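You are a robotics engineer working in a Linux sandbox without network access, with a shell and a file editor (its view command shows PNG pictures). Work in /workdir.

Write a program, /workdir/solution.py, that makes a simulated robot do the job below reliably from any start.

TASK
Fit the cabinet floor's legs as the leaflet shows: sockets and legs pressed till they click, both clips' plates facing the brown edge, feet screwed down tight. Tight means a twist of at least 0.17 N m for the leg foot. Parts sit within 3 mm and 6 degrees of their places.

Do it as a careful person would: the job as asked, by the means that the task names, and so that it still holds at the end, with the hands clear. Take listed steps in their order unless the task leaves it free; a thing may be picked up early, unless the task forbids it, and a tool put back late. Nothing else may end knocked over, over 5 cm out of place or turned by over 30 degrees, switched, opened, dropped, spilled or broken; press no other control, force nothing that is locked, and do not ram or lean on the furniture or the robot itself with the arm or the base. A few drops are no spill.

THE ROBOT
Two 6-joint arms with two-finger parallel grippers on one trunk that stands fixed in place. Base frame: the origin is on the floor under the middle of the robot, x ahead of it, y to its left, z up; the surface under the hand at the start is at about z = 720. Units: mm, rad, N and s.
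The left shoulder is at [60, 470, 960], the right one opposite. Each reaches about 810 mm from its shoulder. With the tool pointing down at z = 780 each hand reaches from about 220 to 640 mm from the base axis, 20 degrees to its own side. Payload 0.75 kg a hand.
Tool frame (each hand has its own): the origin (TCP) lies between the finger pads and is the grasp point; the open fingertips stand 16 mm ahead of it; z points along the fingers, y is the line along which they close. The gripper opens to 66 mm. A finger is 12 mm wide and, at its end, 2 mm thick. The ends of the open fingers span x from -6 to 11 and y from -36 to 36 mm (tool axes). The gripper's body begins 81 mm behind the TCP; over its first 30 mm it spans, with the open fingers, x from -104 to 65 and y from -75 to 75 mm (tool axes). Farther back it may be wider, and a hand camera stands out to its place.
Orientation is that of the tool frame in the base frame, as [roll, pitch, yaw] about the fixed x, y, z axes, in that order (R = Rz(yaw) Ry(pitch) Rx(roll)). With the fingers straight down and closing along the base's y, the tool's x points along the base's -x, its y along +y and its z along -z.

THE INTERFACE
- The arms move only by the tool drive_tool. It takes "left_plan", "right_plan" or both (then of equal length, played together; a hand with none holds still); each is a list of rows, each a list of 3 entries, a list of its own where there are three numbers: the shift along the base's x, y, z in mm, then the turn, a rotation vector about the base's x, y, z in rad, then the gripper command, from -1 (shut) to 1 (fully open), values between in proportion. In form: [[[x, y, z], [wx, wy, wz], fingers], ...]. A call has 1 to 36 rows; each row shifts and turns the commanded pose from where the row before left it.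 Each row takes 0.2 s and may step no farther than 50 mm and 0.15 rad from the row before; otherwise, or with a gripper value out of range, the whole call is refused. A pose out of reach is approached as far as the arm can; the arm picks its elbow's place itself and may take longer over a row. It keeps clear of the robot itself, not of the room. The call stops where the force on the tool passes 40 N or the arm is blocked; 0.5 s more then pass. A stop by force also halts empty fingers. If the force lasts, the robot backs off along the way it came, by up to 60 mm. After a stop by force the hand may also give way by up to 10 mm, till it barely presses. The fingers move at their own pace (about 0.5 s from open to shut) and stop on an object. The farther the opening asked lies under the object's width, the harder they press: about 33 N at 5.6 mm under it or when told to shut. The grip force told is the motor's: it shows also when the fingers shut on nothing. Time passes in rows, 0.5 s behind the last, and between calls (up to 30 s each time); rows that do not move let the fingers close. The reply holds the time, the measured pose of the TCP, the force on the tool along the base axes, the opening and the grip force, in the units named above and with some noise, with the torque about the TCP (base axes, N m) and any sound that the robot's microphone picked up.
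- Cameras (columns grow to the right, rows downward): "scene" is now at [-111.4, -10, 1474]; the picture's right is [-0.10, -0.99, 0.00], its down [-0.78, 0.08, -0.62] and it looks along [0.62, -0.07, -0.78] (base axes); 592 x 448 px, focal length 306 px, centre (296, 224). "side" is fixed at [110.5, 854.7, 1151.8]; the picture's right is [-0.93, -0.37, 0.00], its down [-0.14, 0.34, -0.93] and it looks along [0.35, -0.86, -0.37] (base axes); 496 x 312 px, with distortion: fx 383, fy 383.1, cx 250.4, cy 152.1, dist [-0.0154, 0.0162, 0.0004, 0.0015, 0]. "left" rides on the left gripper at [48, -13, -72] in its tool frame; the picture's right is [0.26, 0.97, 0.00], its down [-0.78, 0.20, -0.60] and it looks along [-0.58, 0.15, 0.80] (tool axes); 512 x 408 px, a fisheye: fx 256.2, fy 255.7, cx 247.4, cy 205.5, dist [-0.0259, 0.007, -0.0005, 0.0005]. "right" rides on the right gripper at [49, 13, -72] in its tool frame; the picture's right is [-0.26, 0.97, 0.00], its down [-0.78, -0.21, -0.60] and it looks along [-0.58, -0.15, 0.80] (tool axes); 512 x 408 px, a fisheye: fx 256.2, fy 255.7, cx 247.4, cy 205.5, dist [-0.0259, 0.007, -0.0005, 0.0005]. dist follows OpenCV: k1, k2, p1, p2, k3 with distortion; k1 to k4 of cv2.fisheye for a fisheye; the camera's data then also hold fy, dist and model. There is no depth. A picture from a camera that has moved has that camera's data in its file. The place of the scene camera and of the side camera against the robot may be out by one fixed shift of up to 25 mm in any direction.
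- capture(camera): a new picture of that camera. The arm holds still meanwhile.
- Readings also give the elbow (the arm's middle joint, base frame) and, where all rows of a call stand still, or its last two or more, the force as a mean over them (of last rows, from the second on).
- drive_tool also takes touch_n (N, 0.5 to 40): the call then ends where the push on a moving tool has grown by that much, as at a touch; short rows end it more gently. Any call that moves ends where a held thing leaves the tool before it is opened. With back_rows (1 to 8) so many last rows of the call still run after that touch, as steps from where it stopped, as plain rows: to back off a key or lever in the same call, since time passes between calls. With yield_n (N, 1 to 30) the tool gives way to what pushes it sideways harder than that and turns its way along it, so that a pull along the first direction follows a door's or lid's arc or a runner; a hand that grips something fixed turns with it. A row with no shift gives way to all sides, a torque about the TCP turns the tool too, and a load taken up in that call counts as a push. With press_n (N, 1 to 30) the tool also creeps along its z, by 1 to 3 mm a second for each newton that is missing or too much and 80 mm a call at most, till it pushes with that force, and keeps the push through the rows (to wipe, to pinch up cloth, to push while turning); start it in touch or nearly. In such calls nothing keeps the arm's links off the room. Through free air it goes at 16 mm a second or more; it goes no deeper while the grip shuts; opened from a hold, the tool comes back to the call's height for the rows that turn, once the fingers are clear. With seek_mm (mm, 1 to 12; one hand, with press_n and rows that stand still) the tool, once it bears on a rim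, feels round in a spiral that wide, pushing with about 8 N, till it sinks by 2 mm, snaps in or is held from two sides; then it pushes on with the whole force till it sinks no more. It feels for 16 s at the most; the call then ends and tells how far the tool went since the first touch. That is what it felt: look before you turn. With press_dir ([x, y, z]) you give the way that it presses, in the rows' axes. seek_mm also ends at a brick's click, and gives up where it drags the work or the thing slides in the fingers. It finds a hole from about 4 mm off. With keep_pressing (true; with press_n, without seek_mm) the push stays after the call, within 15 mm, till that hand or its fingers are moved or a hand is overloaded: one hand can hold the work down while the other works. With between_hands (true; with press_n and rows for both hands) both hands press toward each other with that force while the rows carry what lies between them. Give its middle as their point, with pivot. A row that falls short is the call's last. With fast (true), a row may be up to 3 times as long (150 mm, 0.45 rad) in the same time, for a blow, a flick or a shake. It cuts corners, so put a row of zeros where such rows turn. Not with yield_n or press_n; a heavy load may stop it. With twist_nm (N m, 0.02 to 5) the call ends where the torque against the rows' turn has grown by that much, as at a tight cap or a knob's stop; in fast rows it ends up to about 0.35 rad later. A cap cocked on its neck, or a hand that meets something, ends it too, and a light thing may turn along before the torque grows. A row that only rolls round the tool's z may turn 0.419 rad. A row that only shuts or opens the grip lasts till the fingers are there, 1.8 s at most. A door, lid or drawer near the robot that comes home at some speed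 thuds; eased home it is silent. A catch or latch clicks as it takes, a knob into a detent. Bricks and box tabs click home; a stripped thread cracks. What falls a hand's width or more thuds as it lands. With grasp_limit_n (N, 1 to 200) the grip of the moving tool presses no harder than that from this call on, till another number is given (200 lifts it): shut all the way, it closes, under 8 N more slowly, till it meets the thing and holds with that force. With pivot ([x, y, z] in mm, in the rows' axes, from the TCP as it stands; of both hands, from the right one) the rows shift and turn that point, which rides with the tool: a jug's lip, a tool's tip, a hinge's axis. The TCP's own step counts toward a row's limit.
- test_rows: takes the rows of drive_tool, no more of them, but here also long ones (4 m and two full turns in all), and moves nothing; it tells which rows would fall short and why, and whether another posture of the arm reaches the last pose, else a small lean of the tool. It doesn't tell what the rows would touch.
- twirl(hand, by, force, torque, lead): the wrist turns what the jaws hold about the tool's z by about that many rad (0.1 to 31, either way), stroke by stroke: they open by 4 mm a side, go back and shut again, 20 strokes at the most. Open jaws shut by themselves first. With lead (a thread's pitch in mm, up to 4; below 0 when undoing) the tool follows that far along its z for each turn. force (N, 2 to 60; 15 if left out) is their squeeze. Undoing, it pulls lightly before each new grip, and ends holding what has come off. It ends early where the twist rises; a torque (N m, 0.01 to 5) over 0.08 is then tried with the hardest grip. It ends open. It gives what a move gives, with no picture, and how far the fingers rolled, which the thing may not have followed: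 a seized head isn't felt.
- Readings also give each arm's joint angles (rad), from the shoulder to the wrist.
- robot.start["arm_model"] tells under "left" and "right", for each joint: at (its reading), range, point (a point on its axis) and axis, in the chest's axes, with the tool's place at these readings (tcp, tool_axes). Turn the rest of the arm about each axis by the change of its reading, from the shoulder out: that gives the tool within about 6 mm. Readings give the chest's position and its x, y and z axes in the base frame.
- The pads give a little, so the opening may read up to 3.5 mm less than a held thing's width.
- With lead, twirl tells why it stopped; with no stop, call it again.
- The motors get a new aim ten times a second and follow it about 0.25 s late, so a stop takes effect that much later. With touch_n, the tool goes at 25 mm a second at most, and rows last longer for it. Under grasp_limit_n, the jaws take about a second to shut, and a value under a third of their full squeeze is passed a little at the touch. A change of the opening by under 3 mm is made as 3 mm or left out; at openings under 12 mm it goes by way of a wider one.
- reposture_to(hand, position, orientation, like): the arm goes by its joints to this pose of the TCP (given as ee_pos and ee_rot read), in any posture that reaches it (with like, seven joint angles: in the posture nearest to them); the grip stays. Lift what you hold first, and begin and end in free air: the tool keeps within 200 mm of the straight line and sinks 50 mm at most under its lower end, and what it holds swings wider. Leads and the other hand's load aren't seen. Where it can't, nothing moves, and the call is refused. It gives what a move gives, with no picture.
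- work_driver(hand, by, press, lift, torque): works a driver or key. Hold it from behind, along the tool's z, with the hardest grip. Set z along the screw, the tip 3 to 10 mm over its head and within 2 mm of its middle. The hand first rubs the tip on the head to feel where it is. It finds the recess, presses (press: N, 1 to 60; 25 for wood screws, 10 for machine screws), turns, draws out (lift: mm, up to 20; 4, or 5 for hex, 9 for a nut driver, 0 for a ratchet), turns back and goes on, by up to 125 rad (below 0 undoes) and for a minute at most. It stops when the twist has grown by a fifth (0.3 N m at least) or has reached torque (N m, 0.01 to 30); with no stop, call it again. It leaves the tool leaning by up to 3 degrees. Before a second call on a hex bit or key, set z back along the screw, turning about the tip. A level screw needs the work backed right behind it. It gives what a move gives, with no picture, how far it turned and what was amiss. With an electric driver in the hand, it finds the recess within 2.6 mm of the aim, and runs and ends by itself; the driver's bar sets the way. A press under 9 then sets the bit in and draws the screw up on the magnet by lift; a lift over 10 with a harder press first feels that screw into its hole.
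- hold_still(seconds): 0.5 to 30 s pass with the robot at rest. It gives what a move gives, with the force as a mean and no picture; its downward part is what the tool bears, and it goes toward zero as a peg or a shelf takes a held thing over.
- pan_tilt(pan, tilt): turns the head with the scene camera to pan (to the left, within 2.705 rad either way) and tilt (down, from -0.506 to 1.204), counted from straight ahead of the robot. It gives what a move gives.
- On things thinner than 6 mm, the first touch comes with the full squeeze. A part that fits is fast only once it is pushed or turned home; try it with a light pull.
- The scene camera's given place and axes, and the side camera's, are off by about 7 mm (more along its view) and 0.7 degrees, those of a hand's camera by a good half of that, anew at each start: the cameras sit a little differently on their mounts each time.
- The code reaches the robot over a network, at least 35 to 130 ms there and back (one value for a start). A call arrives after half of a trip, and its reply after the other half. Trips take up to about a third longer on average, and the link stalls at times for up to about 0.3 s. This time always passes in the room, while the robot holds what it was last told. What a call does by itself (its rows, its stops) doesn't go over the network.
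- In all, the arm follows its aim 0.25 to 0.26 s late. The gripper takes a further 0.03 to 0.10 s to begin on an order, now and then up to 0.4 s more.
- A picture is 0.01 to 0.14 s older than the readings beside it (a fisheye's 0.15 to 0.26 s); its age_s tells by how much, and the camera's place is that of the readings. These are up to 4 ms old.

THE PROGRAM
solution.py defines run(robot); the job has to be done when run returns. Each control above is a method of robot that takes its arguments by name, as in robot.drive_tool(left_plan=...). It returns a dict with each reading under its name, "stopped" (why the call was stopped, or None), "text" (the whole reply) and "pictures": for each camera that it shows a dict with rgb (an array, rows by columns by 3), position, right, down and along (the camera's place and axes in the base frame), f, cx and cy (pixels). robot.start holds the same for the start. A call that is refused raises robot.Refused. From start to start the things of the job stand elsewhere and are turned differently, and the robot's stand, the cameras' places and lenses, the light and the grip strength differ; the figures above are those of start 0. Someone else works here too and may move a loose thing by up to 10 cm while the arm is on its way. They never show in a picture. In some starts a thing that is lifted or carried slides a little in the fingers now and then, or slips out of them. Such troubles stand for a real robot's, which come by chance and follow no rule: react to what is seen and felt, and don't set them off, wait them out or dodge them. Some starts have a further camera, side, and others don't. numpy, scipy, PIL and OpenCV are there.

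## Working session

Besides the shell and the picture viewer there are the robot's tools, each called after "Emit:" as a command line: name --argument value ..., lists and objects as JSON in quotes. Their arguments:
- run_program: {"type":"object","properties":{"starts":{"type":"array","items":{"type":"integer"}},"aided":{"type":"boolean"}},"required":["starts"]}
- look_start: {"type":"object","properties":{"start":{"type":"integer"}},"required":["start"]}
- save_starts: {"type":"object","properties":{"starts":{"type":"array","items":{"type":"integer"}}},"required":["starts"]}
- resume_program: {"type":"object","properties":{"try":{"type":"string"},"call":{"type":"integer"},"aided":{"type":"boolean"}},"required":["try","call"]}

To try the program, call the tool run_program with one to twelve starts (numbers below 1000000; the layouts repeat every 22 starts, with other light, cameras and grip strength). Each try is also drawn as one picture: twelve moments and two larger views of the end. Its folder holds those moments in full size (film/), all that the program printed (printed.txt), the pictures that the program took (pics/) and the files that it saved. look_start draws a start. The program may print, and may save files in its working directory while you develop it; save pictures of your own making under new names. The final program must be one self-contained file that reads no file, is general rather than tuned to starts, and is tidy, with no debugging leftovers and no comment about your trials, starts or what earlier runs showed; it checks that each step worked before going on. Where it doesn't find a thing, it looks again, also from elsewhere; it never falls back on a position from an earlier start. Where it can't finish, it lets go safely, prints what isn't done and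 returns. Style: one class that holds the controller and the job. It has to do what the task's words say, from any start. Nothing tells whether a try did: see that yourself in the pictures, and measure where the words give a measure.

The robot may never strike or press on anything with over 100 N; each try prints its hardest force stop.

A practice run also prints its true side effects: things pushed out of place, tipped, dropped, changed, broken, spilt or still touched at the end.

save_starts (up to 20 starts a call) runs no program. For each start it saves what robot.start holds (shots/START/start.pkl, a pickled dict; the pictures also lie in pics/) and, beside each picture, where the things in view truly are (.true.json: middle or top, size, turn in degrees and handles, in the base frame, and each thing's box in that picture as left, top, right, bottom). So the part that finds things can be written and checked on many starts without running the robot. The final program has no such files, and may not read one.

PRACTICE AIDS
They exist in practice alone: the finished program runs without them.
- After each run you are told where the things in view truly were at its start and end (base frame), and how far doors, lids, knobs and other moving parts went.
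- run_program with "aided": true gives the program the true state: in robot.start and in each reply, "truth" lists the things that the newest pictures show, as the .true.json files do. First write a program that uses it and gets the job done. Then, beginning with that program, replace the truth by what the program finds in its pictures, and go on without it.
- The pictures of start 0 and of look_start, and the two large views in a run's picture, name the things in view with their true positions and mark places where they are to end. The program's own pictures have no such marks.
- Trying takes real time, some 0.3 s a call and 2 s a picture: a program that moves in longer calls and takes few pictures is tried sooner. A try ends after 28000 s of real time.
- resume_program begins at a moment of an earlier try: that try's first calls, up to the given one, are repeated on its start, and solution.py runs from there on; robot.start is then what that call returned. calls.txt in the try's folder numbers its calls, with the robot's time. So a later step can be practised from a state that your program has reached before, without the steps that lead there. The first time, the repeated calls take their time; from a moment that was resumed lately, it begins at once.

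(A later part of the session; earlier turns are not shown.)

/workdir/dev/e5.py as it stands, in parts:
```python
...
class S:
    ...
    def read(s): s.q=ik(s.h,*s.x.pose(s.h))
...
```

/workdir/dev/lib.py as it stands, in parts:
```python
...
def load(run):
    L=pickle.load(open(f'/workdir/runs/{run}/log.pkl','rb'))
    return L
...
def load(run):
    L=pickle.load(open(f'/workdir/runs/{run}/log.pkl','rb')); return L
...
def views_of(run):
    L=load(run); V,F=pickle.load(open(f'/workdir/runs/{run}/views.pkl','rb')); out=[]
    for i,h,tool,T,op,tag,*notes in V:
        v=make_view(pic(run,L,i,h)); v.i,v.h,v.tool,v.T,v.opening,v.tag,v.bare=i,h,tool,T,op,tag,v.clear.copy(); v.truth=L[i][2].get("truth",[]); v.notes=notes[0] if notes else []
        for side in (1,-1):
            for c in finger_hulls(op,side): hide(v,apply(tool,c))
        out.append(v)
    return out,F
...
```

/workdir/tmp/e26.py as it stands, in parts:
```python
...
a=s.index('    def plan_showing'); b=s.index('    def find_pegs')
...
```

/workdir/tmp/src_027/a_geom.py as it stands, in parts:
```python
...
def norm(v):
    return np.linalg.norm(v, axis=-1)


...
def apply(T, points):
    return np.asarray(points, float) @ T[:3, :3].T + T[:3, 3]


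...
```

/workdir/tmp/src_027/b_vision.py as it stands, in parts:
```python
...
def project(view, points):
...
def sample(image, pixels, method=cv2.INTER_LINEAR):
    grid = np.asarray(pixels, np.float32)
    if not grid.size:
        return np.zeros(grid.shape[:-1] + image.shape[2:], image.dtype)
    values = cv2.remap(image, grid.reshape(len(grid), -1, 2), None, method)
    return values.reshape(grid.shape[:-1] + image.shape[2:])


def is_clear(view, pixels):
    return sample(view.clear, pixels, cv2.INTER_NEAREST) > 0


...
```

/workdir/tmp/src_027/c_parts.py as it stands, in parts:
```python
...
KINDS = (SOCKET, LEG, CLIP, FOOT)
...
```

View /workdir/tmp/a.png

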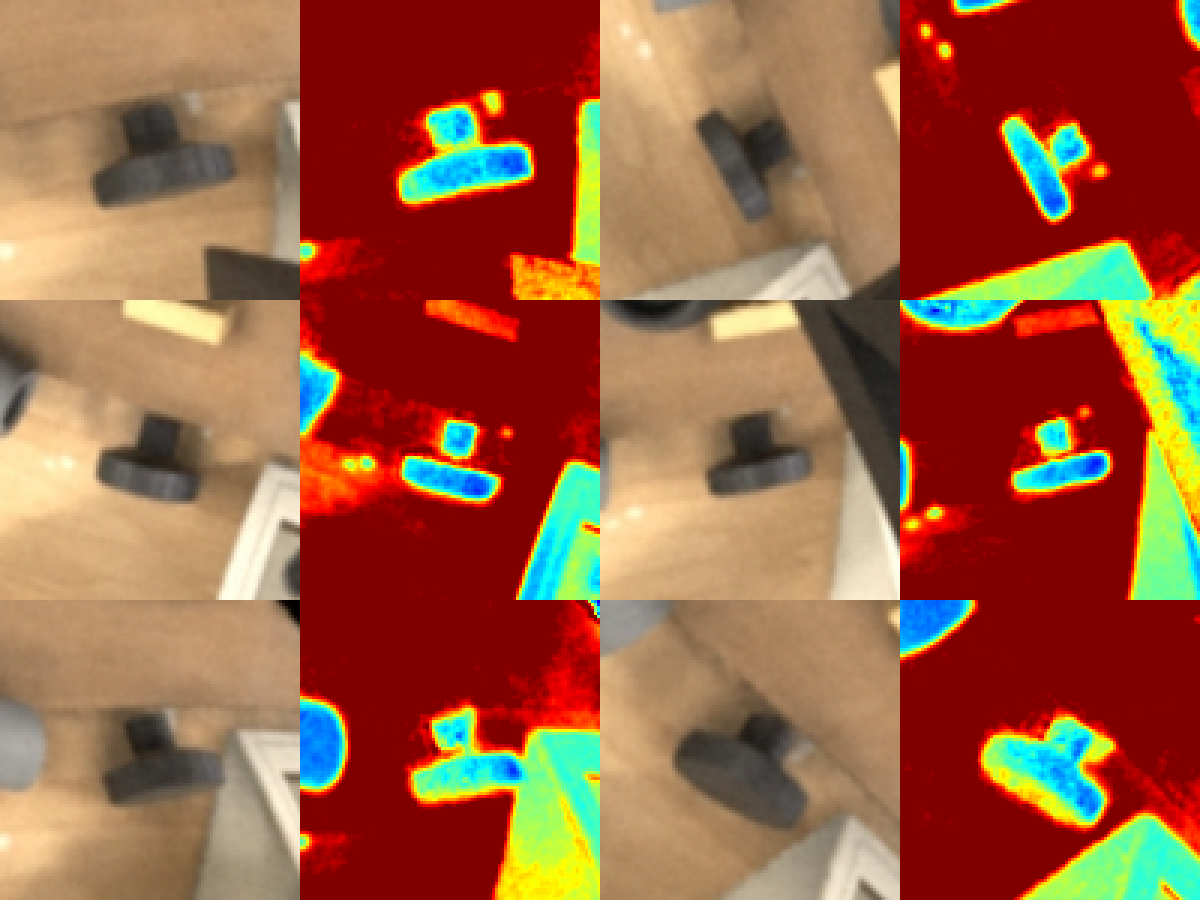

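```bash
cd /workdir; cat > dev/col1.py <<'E'
PARTS='abc'
exec(open('/workdir/dev/lib.py').read())
from multiprocessing import Pool
def one(run):
    try: V,F=views_of(run)
    except Exception as e: return ''
    f=sorted(glob.glob(f'/workdir/runs/{run}/state*.pkl'),key=lambda f:int(f.split('state')[1][:-4]))[0]; n0=int(f.split('state')[1][:-4]); st=pickle.load(open(f,'rb')); F=st['floor']
    W={a[1]['name']:np.median(a[1]['whites'],0) for a in st['arms']}; loose=[(p[1]['kind'][1],p[1]['T']) for p in st['loose']]; s=''
    K={k.name:k for k in KINDS}
    for h in('left','right'):
        B,Tb,Pw,clip=[],[],{'leg':[],'socket':[],'foot':[]},[]
        for v in V:
            if v.h!=h or v.i>n0 or 'take_stock' not in v.tag: continue
            tone=np.log(v.rgb+8); w=tone[...,0]-tone[...,2]
            def at(P,img=w):
                u=project(v,P); ok=is_clear(v,u)&(norm(P-v.T[:3,3])<400); return sample(img,u[ok]) if ok.any() else []
            g=np.array(list(product(range(-150,141,20),range(-430,431,20),[-18.]))); g=g[np.abs(g[:,1])>215]; B+=list(at(apply(F,g)))
            g=np.array(list(product(range(-180,250,20),range(-560,561,20),[-30.]))); g=g[np.abs(g[:,1])>460]; Tb+=list(at(apply(F,g)))
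            g=np.array(list(product(range(-100,100,20),range(-180,181,20),[0.]))); clip+=list(at(apply(F,g),v.rgb[...,0]))
            for n,T in loose:
                if n in Pw: Pw[n]+=list(at(apply(T,np.random.RandomState(0).randn(12,3)*3)))
        wh=W[h][0]-W[h][2]; m=np.median(B)
        s+='%s %-5s white %5.2f R%3.0f | board %.2f (%.2f..%.2f) table %.2f (%.2f) | rel.white board %.2f'%(run,h,wh,np.median(clip),m,*np.percentile(B,[20,80]),np.median(Tb),np.percentile(Tb,20),m-wh)+''.join(' %s %5.2f'%(n[:3],np.median(x)-wh) for n,x in Pw.items())+' | rel.board'+''.join(' %5.2f'%(np.median(x)-m) for n,x in Pw.items())+'\n'
    return s
with Pool(4) as p: print(''.join(p.map(one,[d.split('/')[-1] for d in sorted(glob.glob('/workdir/runs/02[678]_start*'))])))
E
nproc; python3 dev/col1.py
```

```text
2
026_start22 left  white  0.13 R193 | board 0.44 (0.38..0.49) table 0.40 (0.37) | rel.white board 0.30 leg -0.11 soc -0.07 foo -0.07 | rel.board -0.41 -0.37 -0.38
026_start22 right white  0.15 R235 | board 0.47 (0.43..0.52) table 0.45 (0.42) | rel.white board 0.32 leg -0.09 soc -0.06 foo -0.05 | rel.board -0.41 -0.38 -0.37
026_start24 left  white  0.13 R212 | board 0.42 (0.32..0.47) table 0.39 (0.37) | rel.white board 0.29 leg -0.11 soc -0.08 foo -0.06 | rel.board -0.40 -0.37 -0.36
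026_start24 right white  0.11 R178 | board 0.42 (0.38..0.47) table 0.42 (0.38) | rel.white board 0.31 leg -0.10 soc -0.06 foo -0.06 | rel.board -0.41 -0.37 -0.38
026_start25 left  white  0.14 R222 | board 0.43 (0.39..0.48) table 0.38 (0.33) | rel.white board 0.29 leg -0.10 soc -0.02 foo -0.06 | rel.board -0.39 -0.31 -0.35
026_start25 right white  0.07 R243 | board 0.38 (0.35..0.42) table 0.38 (0.35) | rel.white board 0.32 leg -0.08 soc -0.03 foo -0.04 | rel.board -0.40 -0.35 -0.36
026_start26 left  white  0.12 R204 | board 0.41 (0.35..0.47) table 0.38 (0.35) | rel.white board 0.29 leg -0.10 soc -0.05 foo -0.06 | rel.board -0.40 -0.34 -0.36
026_start26 right white  0.14 R226 | board 0.46 (0.41..0.52) table 0.46 (0.43) | rel.white board 0.31 leg -0.10 soc -0.05 foo -0.05 | rel.board -0.42 -0.36 -0.36
026_start27 left  white  0.11 R205 | board 0.42 (0.38..0.47) table 0.38 (0.36) | rel.white board 0.31 leg -0.10 soc -0.03 foo -0.07 | rel.board -0.41 -0.34 -0.38
026_start27 right white  0.14 R205 | board 0.45 (0.41..0.50) table 0.43 (0.41) | rel.white board 0.31 leg -0.11 soc -0.06 foo -0.05 | rel.board -0.42 -0.37 -0.36
026_start28 left  white  0.17 R229 | board 0.48 (0.43..0.54) table 0.41 (0.36) | rel.white board 0.31 leg -0.09 soc -0.04 foo -0.05 | rel.board -0.40 -0.35 -0.36
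026_start28 right white  0.11 R254 | board 0.45 (0.41..0.50) table 0.42 (0.26) | rel.white board 0.34 leg -0.07 soc -0.04 foo -0.02 | rel.board -0.41 -0.38 -0.36
026_start29 left  white  0.02 R220 | board 0.29 (0.23..0.34) table 0.27 (0.25) | rel.white board 0.27 leg -0.13 soc -0.09 foo -0.11 | rel.board -0.40 -0.36 -0.37
026_start29 right white -0.04 R235 | board 0.23 (0.19..0.27) table 0.24 (0.21) | rel.white board 0.27 leg -0.14 soc -0.13 foo -0.09 | rel.board -0.41 -0.39 -0.35
026_start30 left  white  0.11 R206 | board 0.40 (0.35..0.46) table 0.36 (0.33) | rel.white board 0.30 leg -0.11 soc -0.08 foo -0.07 | rel.board -0.41 -0.37 -0.37
026_start30 right white  0.10 R240 | board 0.42 (0.38..0.47) table 0.41 (0.37) | rel.white board 0.31 leg -0.10 soc -0.04 foo -0.05 | rel.board -0.41 -0.36 -0.36
026_start31 left  white  0.08 R219 | board 0.37 (0.30..0.43) table 0.33 (0.31) | rel.white board 0.29 leg -0.11 soc -0.09 foo -0.08 | rel.board -0.40 -0.37 -0.37
026_start31 right white  0.02 R230 | board 0.33 (0.28..0.39) table 0.30 (0.27) | rel.white board 0.31 leg -0.08 soc -0.06 foo -0.05 | rel.board -0.39 -0.37 -0.35
026_start32 left  white  0.11 R234 | board 0.41 (0.37..0.47) table 0.35 (0.32) | rel.white board 0.30 leg -0.09 soc -0.06 foo -0.05 | rel.board -0.39 -0.36 -0.36
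026_start32 right white  0.03 R245 | board 0.36 (0.33..0.41) table 0.34 (0.31) | rel.white board 0.33 leg -0.07 soc -0.05 foo -0.05 | rel.board -0.40 -0.38 -0.38
026_start34 left  white  0.12 R203 | board 0.41 (0.36..0.47) table 0.37 (0.35) | rel.white board 0.29 leg -0.11 soc -0.08 foo -0.08 | rel.board -0.40 -0.37 -0.37
026_start34 right white  0.09 R230 | board 0.40 (0.37..0.45) table 0.39 (0.24) | rel.white board 0.31 leg -0.10 soc -0.07 foo -0.06 | rel.board -0.41 -0.38 -0.37
026_start42 left  white  0.13 R208 | board 0.43 (0.37..0.48) table 0.39 (0.37) | rel.white board 0.30 leg -0.10 soc -0.06 foo -0.06 | rel.board -0.40 -0.36 -0.37
026_start42 right white  0.13 R230 | board 0.43 (0.38..0.47) table 0.42 (0.38) | rel.white board 0.30 leg -0.10 soc -0.06 foo -0.07 | rel.board -0.40 -0.37 -0.37
027_start49 left  white  0.08 R190 | board 0.39 (0.35..0.45) table 0.36 (0.33) | rel.white board 0.31 leg -0.11 soc -0.02 foo -0.07 | rel.board -0.42 -0.33 -0.38
027_start49 right white  0.08 R188 | board 0.38 (0.34..0.44) table 0.37 (0.34) | rel.white board 0.30 leg -0.12 soc -0.07 foo -0.07 | rel.board -0.42 -0.37 -0.37
027_start50 left  white  0.07 R202 | board 0.37 (0.32..0.42) table 0.32 (0.29) | rel.white board 0.29 leg -0.10 soc -0.07 foo -0.07 | rel.board -0.40 -0.36 -0.37
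027_start50 right white  0.06 R232 | board 0.37 (0.33..0.42) table 0.35 (0.19) | rel.white board 0.31 leg -0.11 soc -0.08 foo -0.06 | rel.board -0.42 -0.39 -0.36
027_start52 left  white  0.07 R248 | board 0.39 (0.34..0.44) table 0.21 (0.16) | rel.white board 0.31 leg -0.07 soc -0.03 foo -0.04 | rel.board -0.39 -0.34 -0.35
027_start52 right white  0.06 R230 | board 0.37 (0.33..0.42) table 0.35 (0.32) | rel.white board 0.30 leg -0.10 soc -0.05 foo -0.04 | rel.board -0.40 -0.35 -0.35
027_start53 left  white  0.04 R201 | board 0.32 (0.26..0.39) table 0.29 (0.27) | rel.white board 0.29 leg -0.12 soc -0.09 foo -0.08 | rel.board -0.40 -0.37 -0.37
027_start53 right white  0.02 R210 | board 0.31 (0.28..0.38) table 0.30 (0.26) | rel.white board 0.29 leg -0.12 soc -0.10 foo -0.08 | rel.board -0.41 -0.39 -0.37
027_start54 left  white  0.13 R199 | board 0.44 (0.40..0.49) table 0.39 (0.37) | rel.white board 0.31 leg -0.11 soc -0.07 foo -0.07 | rel.board -0.41 -0.37 -0.38
027_start54 right white  0.08 R251 | board 0.39 (0.36..0.44) table 0.38 (0.35) | rel.white board 0.31 leg -0.10 soc -0.07 foo -0.07 | rel.board -0.41 -0.37 -0.38
027_start56 left  white  0.07 R173 | board 0.36 (0.31..0.41) table 0.32 (0.30) | rel.white board 0.29 leg -0.12 soc -0.09 foo -0.09 | rel.board -0.41 -0.38 -0.38
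027_start56 right white  0.11 R222 | board 0.43 (0.39..0.48) table 0.41 (0.27) | rel.white board 0.31 leg -0.09 soc -0.05 foo -0.04 | rel.board -0.41 -0.36 -0.36
027_start57 left  white  0.06 R188 | board 0.36 (0.31..0.41) table 0.32 (0.29) | rel.white board 0.30 leg -0.11 soc -0.07 foo -0.07 | rel.board -0.42 -0.38 -0.38
027_start57 right white  0.10 R218 | board 0.41 (0.37..0.45) table 0.41 (0.38) | rel.white board 0.31 leg -0.11 soc -0.06 foo -0.07 | rel.board -0.42 -0.37 -0.38
027_start58 left  white  0.05 R255 | board 0.34 (0.30..0.39) table 0.14 (0.06) | rel.white board 0.29 leg -0.07 soc -0.03 foo -0.03 | rel.board -0.36 -0.32 -0.32
027_start58 right white  0.05 R243 | board 0.34 (0.28..0.41) table 0.32 (0.29) | rel.white board 0.29 leg -0.10 soc -0.07 foo -0.07 | rel.board -0.39 -0.36 -0.36
027_start60 left  white  0.04 R208 | board 0.34 (0.30..0.40) table 0.30 (0.28) | rel.white board 0.30 leg -0.11 soc -0.07 foo -0.08 | rel.board -0.40 -0.37 -0.38
027_start60 right white  0.08 R203 | board 0.38 (0.33..0.44) table 0.38 (0.36) | rel.white board 0.31 leg -0.11 soc -0.06 foo -0.06 | rel.board -0.41 -0.36 -0.37
027_start61 left  white -0.06 R203 | board 0.20 (0.15..0.25) table 0.18 (0.16) | rel.white board 0.26 leg -0.13 soc -0.10 foo -0.10 | rel.board -0.39 -0.36 -0.36
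027_start61 right white  0.03 R225 | board 0.30 (0.26..0.35) table 0.31 (0.29) | rel.white board 0.28 leg -0.13 soc -0.10 foo -0.07 | rel.board -0.41 -0.38 -0.35
027_start64 left  white  0.15 R203 | board 0.45 (0.39..0.50) table 0.41 (0.38) | rel.white board 0.30 leg -0.10 soc -0.06 foo -0.08 | rel.board -0.40 -0.37 -0.38
027_start64 right white  0.14 R216 | board 0.45 (0.40..0.49) table 0.45 (0.42) | rel.white board 0.31 leg -0.10 soc -0.05 foo -0.06 | rel.board -0.41 -0.36 -0.37
027_start65 left  white  0.07 R223 | board 0.37 (0.33..0.42) table 0.32 (0.25) | rel.white board 0.30 leg -0.09 soc -0.06 foo -0.06 | rel.board -0.39 -0.36 -0.35
027_start65 right white  0.04 R239 | board 0.35 (0.31..0.40) table 0.33 (0.29) | rel.white board 0.31 leg -0.10 soc -0.06 foo -0.05 | rel.board -0.41 -0.37 -0.36
028_start66 left  white  0.06 R229 | board 0.36 (0.30..0.41) table 0.31 (0.29) | rel.white board 0.30 leg -0.10 soc -0.06 foo -0.07 | rel.board -0.40 -0.36 -0.36
028_start66 right white -0.02 R239 | board 0.28 (0.25..0.33) table 0.27 (0.23) | rel.white board 0.30 leg -0.09 soc -0.08 foo -0.05 | rel.board -0.39 -0.38 -0.35
028_start67 left  white  0.04 R201 | board 0.31 (0.26..0.36) table 0.29 (0.27) | rel.white board 0.28 leg -0.12 soc -0.08 foo -0.08 | rel.board -0.40 -0.36 -0.36
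028_start67 right white  0.05 R246 | board 0.34 (0.30..0.40) table 0.33 (0.28) | rel.white board 0.29 leg -0.11 soc -0.07 foo -0.07 | rel.board -0.40 -0.36 -0.36
028_start68 left  white  0.15 R221 | board 0.43 (0.32..0.49) table 0.41 (0.38) | rel.white board 0.29 leg -0.11 soc -0.07 foo -0.06 | rel.board -0.39 -0.35 -0.35
028_start68 right white  0.08 R213 | board 0.38 (0.34..0.42) table 0.37 (0.33) | rel.white board 0.30 leg -0.10 soc -0.06 foo -0.06 | rel.board -0.40 -0.36 -0.37
028_start69 left  white  0.21 R199 | board 0.51 (0.47..0.56) table 0.47 (0.44) | rel.white board 0.30 leg -0.11 soc -0.04 foo -0.08 | rel.board -0.41 -0.34 -0.38
028_start69 right white  0.15 R250 | board 0.47 (0.44..0.51) table 0.47 (0.44) | rel.white board 0.32 leg -0.09 soc -0.05 foo -0.04 | rel.board -0.41 -0.37 -0.36
028_start70 left  white  0.09 R196 | board 0.38 (0.31..0.43) table 0.35 (0.33) | rel.white board 0.29 leg -0.11 soc -0.07 foo -0.08 | rel.board -0.41 -0.36 -0.37
028_start70 right white  0.13 R236 | board 0.43 (0.39..0.50) table 0.43 (0.40) | rel.white board 0.30 leg -0.12 soc -0.07 foo -0.06 | rel.board -0.42 -0.37 -0.37
028_start72 left  white  0.18 R233 | board 0.49 (0.45..0.55) table 0.44 (0.41) | rel.white board 0.31 leg -0.09 soc -0.05 foo -0.05 | rel.board -0.40 -0.36 -0.36
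028_start72 right white -0.06 R225 | board 0.25 (0.22..0.31) table 0.24 (0.01) | rel.white board 0.31 leg -0.11 soc -0.10 foo -0.07 | rel.board -0.42 -0.40 -0.38
028_start73 left  white  0.09 R207 | board 0.39 (0.32..0.43) table 0.36 (0.33) | rel.white board 0.30 leg -0.11 soc -0.07 foo -0.08 | rel.board -0.41 -0.37 -0.38
028_start73 right white  0.00 R254 | board 0.46 (0.43..0.50) table 0.47 (0.44) | rel.white board 0.46 leg  0.04 soc  0.08 foo  0.09 | rel.board -0.42 -0.38 -0.37
028_start77 left  white  0.09 R205 | board 0.37 (0.33..0.43) table 0.35 (0.33) | rel.white board 0.28 leg -0.12 soc -0.05 foo -0.06 | rel.board -0.40 -0.33 -0.35
028_start77 right white  0.12 R220 | board 0.43 (0.39..0.50) table 0.42 (0.40) | rel.white board 0.31 leg -0.12 soc -0.07 foo -0.04 | rel.board -0.42 -0.38 -0.35
028_start79 left  white  0.08 R209 | board 0.38 (0.34..0.44) table 0.34 (0.31) | rel.white board 0.30 leg -0.10 soc -0.07 foo -0.06 | rel.board -0.40 -0.37 -0.36
028_start79 right white  0.09 R211 | board 0.39 (0.35..0.43) table 0.38 (0.35) | rel.white board 0.30 leg -0.10 soc -0.06 foo -0.06 | rel.board -0.41 -0.37 -0.37
028_start81 left  white  0.04 R184 | board 0.34 (0.30..0.39) table 0.30 (0.28) | rel.white board 0.30 leg -0.11 soc -0.08 foo -0.09 | rel.board -0.41 -0.37 -0.38
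028_start81 right white  0.10 R244 | board 0.40 (0.37..0.45) table 0.39 (0.32) | rel.white board 0.30 leg -0.09 soc -0.06 foo -0.06 | rel.board -0.39 -0.36 -0.36
028_start84 left  white  0.11 R236 | board 0.40 (0.35..0.46) table 0.34 (0.30) | rel.white board 0.29 leg -0.10 soc -0.06 foo -0.05 | rel.board -0.39 -0.35 -0.34
028_start84 right white  0.09 R249 | board 0.39 (0.36..0.44) table 0.37 (0.34) | rel.white board 0.30 leg -0.10 soc -0.04 foo -0.07 | rel.board -0.40 -0.33 -0.36
028_start85 left  white  0.06 R201 | board 0.35 (0.31..0.40) table 0.32 (0.27) | rel.white board 0.29 leg -0.12 soc -0.08 foo -0.09 | rel.board -0.40 -0.37 -0.38
028_start85 right white  0.06 R217 | board 0.36 (0.32..0.41) table 0.35 (0.31) | rel.white board 0.30 leg -0.12 soc -0.08 foo -0.07 | rel.board -0.42 -0.38 -0.37
```

```bash
cd /workdir; cat > dev/col2.py <<'E'
PARTS='abc'
exec(open('/workdir/dev/lib.py').read())
from multiprocessing import Pool
def one(run):
    V,F=views_of(run)
    f=sorted(glob.glob(f'/workdir/runs/{run}/state*.pkl'),key=lambda f:int(f.split('state')[1][:-4]))[0]; st=pickle.load(open(f,'rb')); F=st['floor']
    W={a[1]['name']:np.median(a[1]['whites'],0) for a in st['arms']}; s=''
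    for h in('left','right'):
        B,N=[],[]
        for v in V:
            if v.h!=h or 'calibrate' not in v.tag: continue
            g=np.array(list(product(range(-140,141,20),[y*s_ for y in range(220,421,20) for s_ in(1,-1)],[-18.]))); u=project(v,apply(F,g)); u=u[is_clear(v,u)&(norm(apply(F,g)-v.T[:3,3])<400)]; N.append(len(u))
            if len(u): t=np.log(sample(v.rgb,u)+8); B.append(np.median(t-t[:,1:2],0))
        s+='%s %-5s %s %s spread %.2f\n'%(run,h,(np.median(B,0)-W[h]).round(3),N,np.ptp(np.array(B)@[1,0,-1]))
    return s
with Pool(2) as p: print(''.join(p.map(one,[d.split('/')[-1] for d in sorted(glob.glob('/workdir/runs/028_start*'))]+['027_start58','027_start52','027_start61'])))
E
python3 dev/col2.py; cat src/b_vision.py
```

```text
028_start66 left  [ 0.14  0.   -0.15] [110, 88, 0, 64, 125, 0, 44] spread 0.02
028_start66 right [ 0.13  0.   -0.16] [101, 90, 0, 121, 0, 42, 138] spread 0.13
028_start67 left  [ 0.12  0.   -0.13] [102, 87, 0, 64, 125, 0, 43] spread 0.03
028_start67 right [ 0.14  0.   -0.16] [103, 84, 0, 54, 127, 0, 41] spread 0.10
028_start68 left  [ 0.13  0.   -0.13] [108, 90, 0, 64, 129, 0, 43] spread 0.02
028_start68 right [ 0.14  0.   -0.16] [99, 90, 0, 54, 129, 0, 41] spread 0.06
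028_start69 left  [ 0.14  0.   -0.14] [111, 102, 0, 59, 130, 0, 41] spread 0.01
028_start69 right [ 0.16  0.   -0.16] [101, 88, 0, 54, 129, 0, 39] spread 0.04
028_start70 left  [ 0.14  0.   -0.14] [109, 100, 0, 128, 0, 40, 143] spread 0.03
028_start70 right [ 0.15  0.   -0.16] [100, 92, 0, 51, 130, 0, 37] spread 0.10
028_start72 left  [ 0.15  0.   -0.15] [107, 99, 0, 69, 119, 0, 46] spread 0.02
028_start72 right [ 0.14  0.   -0.15] [95, 98, 0, 55, 122, 0, 41] spread 0.12
028_start73 left  [ 0.14  0.   -0.12] [98, 102, 0, 127, 0, 41, 139] spread 0.05
028_start73 right [ 0.2   0.   -0.25] [105, 94, 0, 54, 127, 0, 42] spread 0.07
028_start77 left  [ 0.14  0.   -0.12] [105, 93, 0, 65, 122, 0, 44] spread 0.02
028_start77 right [ 0.15  0.   -0.15] [102, 93, 0, 124, 0, 42, 138] spread 0.13
028_start79 left  [ 0.14  0.   -0.15] [105, 89, 0, 128, 0, 38, 136] spread 0.02
028_start79 right [ 0.15  0.   -0.16] [104, 89, 0, 54, 129, 0, 42] spread 0.07
028_start81 left  [ 0.14  0.   -0.14] [110, 106, 2, 63, 124, 0, 46] spread 0.03
028_start81 right [ 0.15  0.   -0.15] [93, 84, 0, 52, 132, 0, 39] spread 0.09
028_start84 left  [ 0.14  0.   -0.14] [105, 82, 0, 58, 131, 6, 36] spread 0.28
028_start84 right [ 0.14  0.   -0.16] [106, 101, 0, 54, 126, 0, 37] spread 0.10
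028_start85 left  [ 0.14  0.   -0.13] [104, 81, 0, 123, 0, 38, 131] spread 0.02
028_start85 right [ 0.13  0.   -0.13] [93, 0, 54, 128, 0, 40, 136] spread 0.12
027_start58 left  [ 0.15  0.   -0.13] [110, 97, 0, 64, 126, 0, 41] spread 0.04
027_start58 right [ 0.14  0.   -0.15] [103, 99, 0, 48, 131, 0, 36] spread 0.11
027_start52 left  [ 0.16  0.   -0.14] [95, 90, 0, 62, 125, 0, 42] spread 0.02
027_start52 right [ 0.14  0.   -0.16] [105, 91, 0, 125, 0, 43, 137] spread 0.05
027_start61 left  [ 0.13  0.   -0.12] [107, 87, 0, 66, 119, 0, 46] spread 0.04
027_start61 right [ 0.12  0.   -0.13] [103, 90, 0, 129, 0, 38, 137] spread 0.10


# ---------------------------------------------------------------- shapes

def tube(radius, low, high, bore=0., at=(0, 0), gap=0.):
    """A round solid along z; gap is half the angle of a slot that opens toward +x."""
    return Record(radius=radius, low=low, high=high, bore=bore, centre=np.array([*at, 0.]), gap=gap)


def block(low, high):
    return Record(radius=0, low=np.array(low, float), high=np.array(high, float))


def first_hit(solids, origin, rays):
    """The distance along each ray to the solids, inf where it misses them."""
    nearest = np.full(len(rays), np.inf)
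    rays = np.where(np.abs(rays) < 1e-9, 1e-9, rays)
    for s in solids:
        if not s.radius:
            a, b = (s.low + 0.05 - origin) / rays, (s.high - 0.05 - origin) / rays
            enter, leave = np.minimum(a, b).max(1), np.maximum(a, b).min(1)
        else:
            o, d = (origin - s.centre)[..., :2], rays[:, :2]
            square = (d * d).sum(1)
            middle = -(d * o).sum(1) / square
            miss = (o * o).sum(-1) / square - middle ** 2
            half = np.sqrt(np.maximum((s.radius - 0.05) ** 2 / square - miss, 0))
            a, b = (s.low + 0.05 - origin[..., 2]) / rays[:, 2], (s.high - 0.05 - origin[..., 2]) / rays[:, 2]
            enter, leave = np.maximum(middle - half, np.minimum(a, b)), np.minimum(middle + half, np.maximum(a, b))
            if s.bore:
                half = np.sqrt(np.maximum((s.bore + 0.05) ** 2 / square - miss, 0))
                for _ in range(2):
                    at = o + d * enter[:, None]
                    in_slot = at[:, 0] > np.cos(s.gap) * norm(at)
                    through = (np.abs(np.maximum(enter, 0) - middle) < half) | (in_slot & (enter < middle - half))
                    enter = np.where(through, middle + half + 1e-6, np.where(in_slot, np.inf, enter))
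                    enter = np.minimum(enter, 1e6)
        nearest = np.where((enter < leave) & (enter > 0), np.minimum(nearest, enter), nearest)
    return nearest


def edge_points(solids, eye, spacing):
    """Points and tangents along all edges of the solids, with the round sides' limbs from the eye."""
    points, tangents = [], []

    def line(a, b):
        n = max(1, round(norm(b - a) / spacing))
        points.append(a + np.outer((np.arange(n) + 0.5) / n, b - a))
        tangents.append(np.tile(unit(b - a), (n, 1)))

    for s in solids:
        if not s.radius:
            for corner in np.ndindex(2, 2, 2):
                start = np.where(corner, s.high, s.low)
                for axis in np.flatnonzero(np.array(corner) == 0):
                    line(start, np.where(np.arange(3) == axis, s.high, start))
            continue
        for radius in filter(None, (s.radius, s.bore)):
            n = max(10, round(2 * (np.pi - s.gap) * radius / spacing))
            a = s.gap + (np.arange(n) + 0.5) / n * 2 * (np.pi - s.gap)
            for z in (s.low, s.high):
                points.append(s.centre + np.c_[radius * np.cos(a), radius * np.sin(a), np.full(n, z)])
                tangents.append(np.c_[-np.sin(a), np.cos(a), np.zeros(n)])
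            offset = (eye - s.centre)[:2]
            angles = [s.gap, -s.gap] if s.gap else []
            if norm(offset) > radius and (radius == s.radius or s.gap):
                limbs = wrap(heading_of(offset) + np.array([1, -1]) * np.arccos(radius / norm(offset)))
                angles += list(limbs[np.abs(limbs) > s.gap])
            for a in angles:
                foot = s.centre + radius * np.array([np.cos(a), np.sin(a), 0])
                line(foot + s.low * Z, foot + s.high * Z)
    return np.concatenate(points), np.concatenate(tangents)


def outline(shape, eye):
    """The edges seen from the eye: points, directions across them, and tints.

    Where an edge bounds the shape, the direction points away from it and the tint is the mix of colours
    that rises that way. Inner edges have no tint.
    """
    points, tangents = edge_points(shape.solids, eye, shape.spacing)
    rays = unit(points - eye)
    seen = first_hit(shape.solids, eye, rays) > norm(points - eye) - 0.8
    points, across = points[seen], unit(np.cross(tangents[seen], rays[seen]))
    plus, minus = (np.isinf(first_hit(shape.solids, eye, unit(points + 0.5 * s * across - eye))) for s in (1, -1))
    across[minus] *= -1
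    return points, across, np.outer(plus != minus, shape.tint)


# ---------------------------------------------------------------- pictures

def make_view(picture):
    axes = Rotation.from_matrix(np.column_stack([picture[k] for k in ('right', 'down', 'along')])).as_matrix()
    rgb = cv2.GaussianBlur(np.asarray(picture['rgb'], np.float32), (0, 0), 0.6)
    view = Record(rgb=rgb, T=pose(picture['position'], axes), fisheye=picture.get('model') == 'fisheye',
                  focal=np.array([picture['f'], picture.get('fy', picture['f'])]),
                  centre=np.array([picture['cx'], picture['cy']]), dist=picture.get('dist', [0, 0, 0, 0]),
                  clear=np.zeros(rgb.shape[:2], np.uint8))
    view.clear[3:-3, 3:-3] = 1
    if view.fisheye:
        rows, columns = np.indices(view.clear.shape)
        view.clear[np.hypot(columns - view.centre[0], rows - view.centre[1]) > 1.03 * view.focal[0]] = 0
    return view


def lens_gain(view, angle):
    return 1 + sum(k * angle ** (2 * i + 2) for i, k in enumerate(view.dist[:4]))


def project(view, points):
    local = (points - view.T[:3, 3]) @ view.T[:3, :3]
    off_axis = norm(local[..., :2]) + 1e-9
    if view.fisheye:
        angle = np.minimum(np.arctan2(off_axis, local[..., 2]), 1.5)
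        radius = angle * lens_gain(view, angle)
    else:
        radius = off_axis / np.maximum(local[..., 2], 1e-3)
    return local[..., :2] * (radius / off_axis)[..., None] * view.focal + view.centre


def rays_through(view, pixels):
    plane = (np.asarray(pixels, float) - view.centre) / view.focal
    radius = norm(plane) + 1e-9
    angle = radius if view.fisheye else np.arctan(radius)
    for _ in range(5 * view.fisheye):
        angle = radius / lens_gain(view, angle)
    local = np.concatenate([plane * (np.sin(angle) / radius)[..., None], np.cos(angle)[..., None]], -1)
    return local @ view.T[:3, :3].T


def on_level(view, pixels, z):
    rays = rays_through(view, pixels)
    return view.T[:3, 3] + rays * ((z - view.T[2, 3]) / np.minimum(rays[..., 2], -1e-3))[..., None]


def sample(image, pixels, method=cv2.INTER_LINEAR):
    grid = np.asarray(pixels, np.float32)
    if not grid.size:
        return np.zeros(grid.shape[:-1] + image.shape[2:], image.dtype)
    values = cv2.remap(image, grid.reshape(len(grid), -1, 2), None, method)
    return values.reshape(grid.shape[:-1] + image.shape[2:])


def is_clear(view, pixels):
    return sample(view.clear, pixels, cv2.INTER_NEAREST) > 0


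def find_edges(view, points, across, tints, reach):
    """Searches across each expected edge. Returns what the pose fit needs of those in plain view."""
    pixels = project(view, points)
    slopes = np.stack([(project(view, points + 0.1 * axis) - pixels) * 10 for axis in np.eye(3)], -1)
    along = np.einsum('nij,nj->ni', slopes, np.cross(across, unit(points - view.T[:3, 3])))
    normals = unit(along[:, ::-1] * [1, -1])
    normals *= np.sign(np.einsum('ni,nij,nj->n', normals, slopes, across))[:, None]
    shown = is_clear(view, pixels + 2 * normals) & is_clear(view, pixels - 2 * normals)
    points, pixels, slopes, normals, tints = (a[shown] for a in (points, pixels, slopes, normals, tints))
    bounding = tints.any(1)
    steps = np.arange(-reach - 1.5, reach + 1.6, 0.5)
    places = pixels[:, None] + steps[:, None] * normals[:, None]
    profile = sample(view.rgb, places)
    change = profile[:, 4:] - profile[:, :-4]
    rise = np.where(bounding[:, None], np.einsum('nsc,nc->ns', change, tints), norm(change) / 1.7)
    before, here, after, steps = rise[:, :-2], rise[:, 1:-1], rise[:, 2:], steps[3:-3]
    strength = np.maximum(here - 2, 0) / (np.abs(here) + np.where(bounding, 18, 8)[:, None])
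    strength *= (here >= before) & (here > after) & is_clear(view, places[:, 3:-3])
    best = np.arange(len(points)), (strength * np.exp(-0.7 * (steps / reach) ** 2)).argmax(1)
    curve = np.minimum(before[best] - 2 * here[best] + after[best], -1e-3)
    offsets = steps[best[1]] + 0.25 * np.clip((before[best] - after[best]) / curve, -1, 1)
    return Record(points=points, pixels=pixels, normals=normals, offsets=offsets, strength=strength[best],
                  bounding=bounding, slopes=np.einsum('ni,nij->nj', normals, slopes))


def fit_pose(views, shape, start, spread, reaches=(8, 5, 3, 2, 2), expected=None):
    """Refines a shape's pose by its edges in the views.

    spread says how far the pose may lie from the expected one: six deviations, or a covariance.
    The result holds the pose, its information matrix and the share of the edges that was found.
    """
    expected = start if expected is None else expected
    prior = np.diag(np.asarray(spread, float) ** -2) if np.ndim(spread) == 1 else np.linalg.inv(spread)
    T = start
    for reach in reaches:
        found = []
        for view in views:
            points, across, tints = shape.outline(shape, apply(inverse(T), view.T[:3, 3]))
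            found.append(find_edges(view, apply(T, points), across @ T[:3, :3].T, tints, reach))
        e = Record(**{key: np.concatenate([vars(f)[key] for f in found]) for key in vars(found[0])})
        jacobian = np.c_[e.slopes, np.cross(e.points - T[:3, 3], e.slopes)]
        trust = np.where(e.bounding, 1, 0.4)
        step, drift = np.zeros(6), difference(T, expected)
        for scale in np.linspace(reach, max(0.25 * reach, 0.5), 5):
            misfit = e.offsets - jacobian @ step
            weights = trust * e.strength / (1 + (misfit / scale) ** 2) ** 2 / max(scale, 0.7) ** 2
            information = jacobian.T @ (jacobian * weights[:, None])
            step = np.linalg.solve(information + prior, jacobian.T @ (weights * e.offsets) - prior @ drift)
        T = nudged(T, step)
    agrees = np.minimum(2 * e.strength, 1) * np.exp(-0.5 * (e.offsets - jacobian @ step) ** 2)
    return Record(T=T, information=information, edges=e, agrees=agrees, count=len(agrees),
                  score=(trust * agrees).sum() / (trust.sum() + 3))


# ---------------------------------------------------------------- the floor and the fingers

FLOOR_HALF, FLOOR_THICKNESS, BROWN_EDGE = np.array([112.25, 190.]), 18., 9.5
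HOLES = np.array([[x, y, 0] for x in (-68.35, 67.95) for y in (139.65, -139.65)])
PEG_OFFSET, HOLE_RADIUS = 16., 4.8
WHITE_TINT = (0.4, 0, -1.2)


def floor_outline(shape, eye):
    """The edges of the floor's white face, its holes and the parts fitted to it; the brown edge is toward -x."""
    points, tangents = edge_points([block([*-FLOOR_HALF, 0], [*FLOOR_HALF, 1e-3])], eye, 5)
    keep = (points[:, 2] == 0) & (tangents[:, 2] < 0.5)
    points, tangents = points[keep], tangents[keep]
    outward = np.abs(tangents[:, [1, 0, 2]]) * np.sign(points)
    white_side_shows = (((eye - points) * outward).sum(1) > 0) & (outward[:, 0] >= 0)
    points[white_side_shows, 2] = -FLOOR_THICKNESS
    a = np.arange(14) * np.pi / 7
    ring = np.c_[np.cos(a), np.sin(a), 0 * a]
    holes = [hole + side * PEG_OFFSET * Y + HOLE_RADIUS * ring for hole in HOLES for side in (1, -1)]
    points, outward = np.concatenate([points] + holes), np.concatenate([outward] + [-ring] * len(holes))
    across = unit(np.cross(np.cross(outward, Z), points - eye))
    across *= np.sign((across * outward).sum(1) + 1e-9)[:, None]
    pieces = [(points, across, np.tile(WHITE_TINT, (len(points), 1)))]
    for kind, T in shape.fitted:
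        points, across, tints = outline(kind, apply(inverse(T), eye))
        keep = tints.any(1) & (apply(T, points)[:, 2] > -0.5)
        keep[::2] &= norm(T[:3, 3] - eye) < 170
        pieces.append((apply(T, points[keep]), across[keep] @ T[:3, :3].T, tints[keep]))
    points, across, tints = (np.concatenate(a) for a in zip(*pieces))
    seen = np.ones(len(points), bool)
    for kind, T in shape.fitted:
        seen &= first_hit(kind.solids, apply(inverse(T), eye), unit(points - eye) @ T[:3, :3]) > norm(points - eye) - 1
    return points[seen], across[seen], tints[seen]


def floor_shape(fitted=()):
    return Record(outline=floor_outline, fitted=fitted)


def finger_outline(shape, eye):
    """The straight edges of both fingertips, in the tool's frame."""
    points, across = [], []
    for side in (1, -1):
        y, mirror = shape.opening / 2, np.array([1, side, 1])
        for a, b, outward, n in (((-0.9, y, 15.5), (8.9, y, 15.5), Z, 5),
                                 ((-0.9, y, 15.5), (-17.3, y + 4.6, -29.5), -X - Y, 16),
                                 ((8.9, y + 2.1, 15.5), (15.9, y + 17.3, -19.5), X + Y, 16)):
            a, b = a * mirror, b * mirror
            line = a + np.outer(np.linspace(0.12, 0.88, n), b - a)
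            normal = unit(np.cross(b - a, line - eye))
            points.append(line)
            across.append(normal * np.sign(normal @ (outward * mirror))[:, None])
    points = np.concatenate(points)
    return points, np.concatenate(across), np.tile((0.5, 0.5, 0), (len(points), 1))


def finger_hulls(opening, side):
    """Convex pieces that hide what one finger hides from the hand's camera, in the tool's frame."""
    tip = [(-1.4, -0.3, 16), (9.4, -0.3, 16), (9.4, 2.5, 16), (-1.4, 2.5, 16)]
    waist = [(-14.5, 3.3, -20), (16.4, -0.3, -20), (16.4, 18, -20)]
    root = [(-36, 9, -80), (22, -0.3, -80), (22, 30, -80)]
    boss = [(x, y, z) for y in (8, 33) for x, z in ((12, -23), (21, -30), (24, -40), (24, -80))]
    return [(np.array(piece) + opening / 2 * Y) * [1, side, 1] for piece in (tip + waist, waist + root, boss)]


def hide(view, corners):
    """Marks the picture of a convex body as not to be used."""
    between = corners[:, None, None] + np.linspace(0, 0.5, 4)[:, None] * (corners[None] - corners[:, None])[:, :, None]
    hull = cv2.convexHull(np.round(project(view, between.reshape(-1, 3))).astype(np.int32))
    cv2.fillConvexPoly(view.clear, hull, 0)


def whiteness(view):
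    """A map that is high on the floor's white face, whatever the camera's colour cast."""
    blueness = np.log((view.rgb[..., 2] + 8) / (view.rgb[..., 0] + 8))
    bright = view.rgb[..., 2] / np.percentile(view.rgb[..., 2][view.clear > 0], 97)
    white = np.median(blueness[(bright > 0.85) & (view.clear > 0)])
    return (np.clip(1.6 - (white - blueness) / 0.13, 0, 1) * np.clip(bright / 0.2 - 1.5, 0, 1)).astype(np.float32)


def white_of(view, floor):
    """The camera's colour cast, as the logarithm of the colour that it gives the floor's white face."""
    pixels = project(view, apply(floor, np.c_[np.argwhere(np.ones((11, 19))) * 20 - [100, 180], np.zeros(209)]))
    tones = np.log(sample(view.rgb, pixels[is_clear(view, pixels)]) + 8)
    return np.median(tones - tones[:, 1:2], 0)


def search_floor(view, around, extent, angles):
    """The floor's rough pose: where a white rectangle of its size best matches the picture."""
    cell, border = 4., 5
    half = np.round(FLOOR_HALF / cell).astype(int)
    template = np.pad(np.ones(2 * half + 1, np.float32), border, constant_values=-3)
    cells = half + border + int(extent / cell)
    grid = np.pad(np.moveaxis(np.indices(2 * cells + 1), 0, -1) - cells, ((0, 0), (0, 0), (0, 1))) * cell
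    white, best = (2 * whiteness(view) - 1) * view.clear, (-np.inf, None)
    for angle in angles:
        frame = around @ spun(angle)
        match = cv2.matchTemplate(sample(white, project(view, apply(frame, grid))), template, cv2.TM_CCORR)
        at = np.array(np.unravel_index(match.argmax(), match.shape))
        if match.max() > best[0]:
            best = match.max(), frame @ pose(grid[tuple(at + half + border)])
    return best[1]
```

```bash
cd /workdir; ls -t dev | head -60; grep -n "whites\|white_of" src/*.py dev/*.py | cut -c1-140
```

```text
col2.py
col1.py
v2.py
v1.py
xtra.py
cmd1.py
end1.py
cover2.py
st2.py
mv1.py
st1.py
flip1.py
wrap.py
w3.py
w2.py
w1.py
s1.py
v4.py
v3.py
mock.py
cover.py
body1.py
u3.py
u2.py
seek1.py
mk.sh
p1.py
u1.py
s2.py
full2.py
e17.py
t5.py
e16.py
e15.py
j5.py
e14.py
j4.py
j3.py
j2.py
j1.py
r3.py
r2.py
r1.py
lib.py
full.py
d6.py
d4.py
d5.py
d3.py
d2.py
d1.py
e13.py
e12.py
e11.py
e10.py
e9.py
t4.py
t3.py
geo2.py
e8.py
src/b_vision.py:281:def white_of(view, floor):
src/d_control.py:41:                      parked=False, whites=[])
src/d_control.py:356:                arm.whites.append(white_of(view, fit.T))
src/e_stock.py:12:        maps = colour_maps(view, self.floor, np.median(arm.whites, 0))
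dev/col1.py:8:    W={a[1]['name']:np.median(a[1]['whites'],0) for a in st['arms']}; loose=[(p[1]['kind'][1],p[1]['T']) for p in st['loose']]
dev/col2.py:7:    W={a[1]['name']:np.median(a[1]['whites'],0) for a in st['arms']}; s=''
dev/v2.py:6:W={a[1]['name']:np.median(a[1]['whites'],0) for a in st['arms']}; print(W)
```

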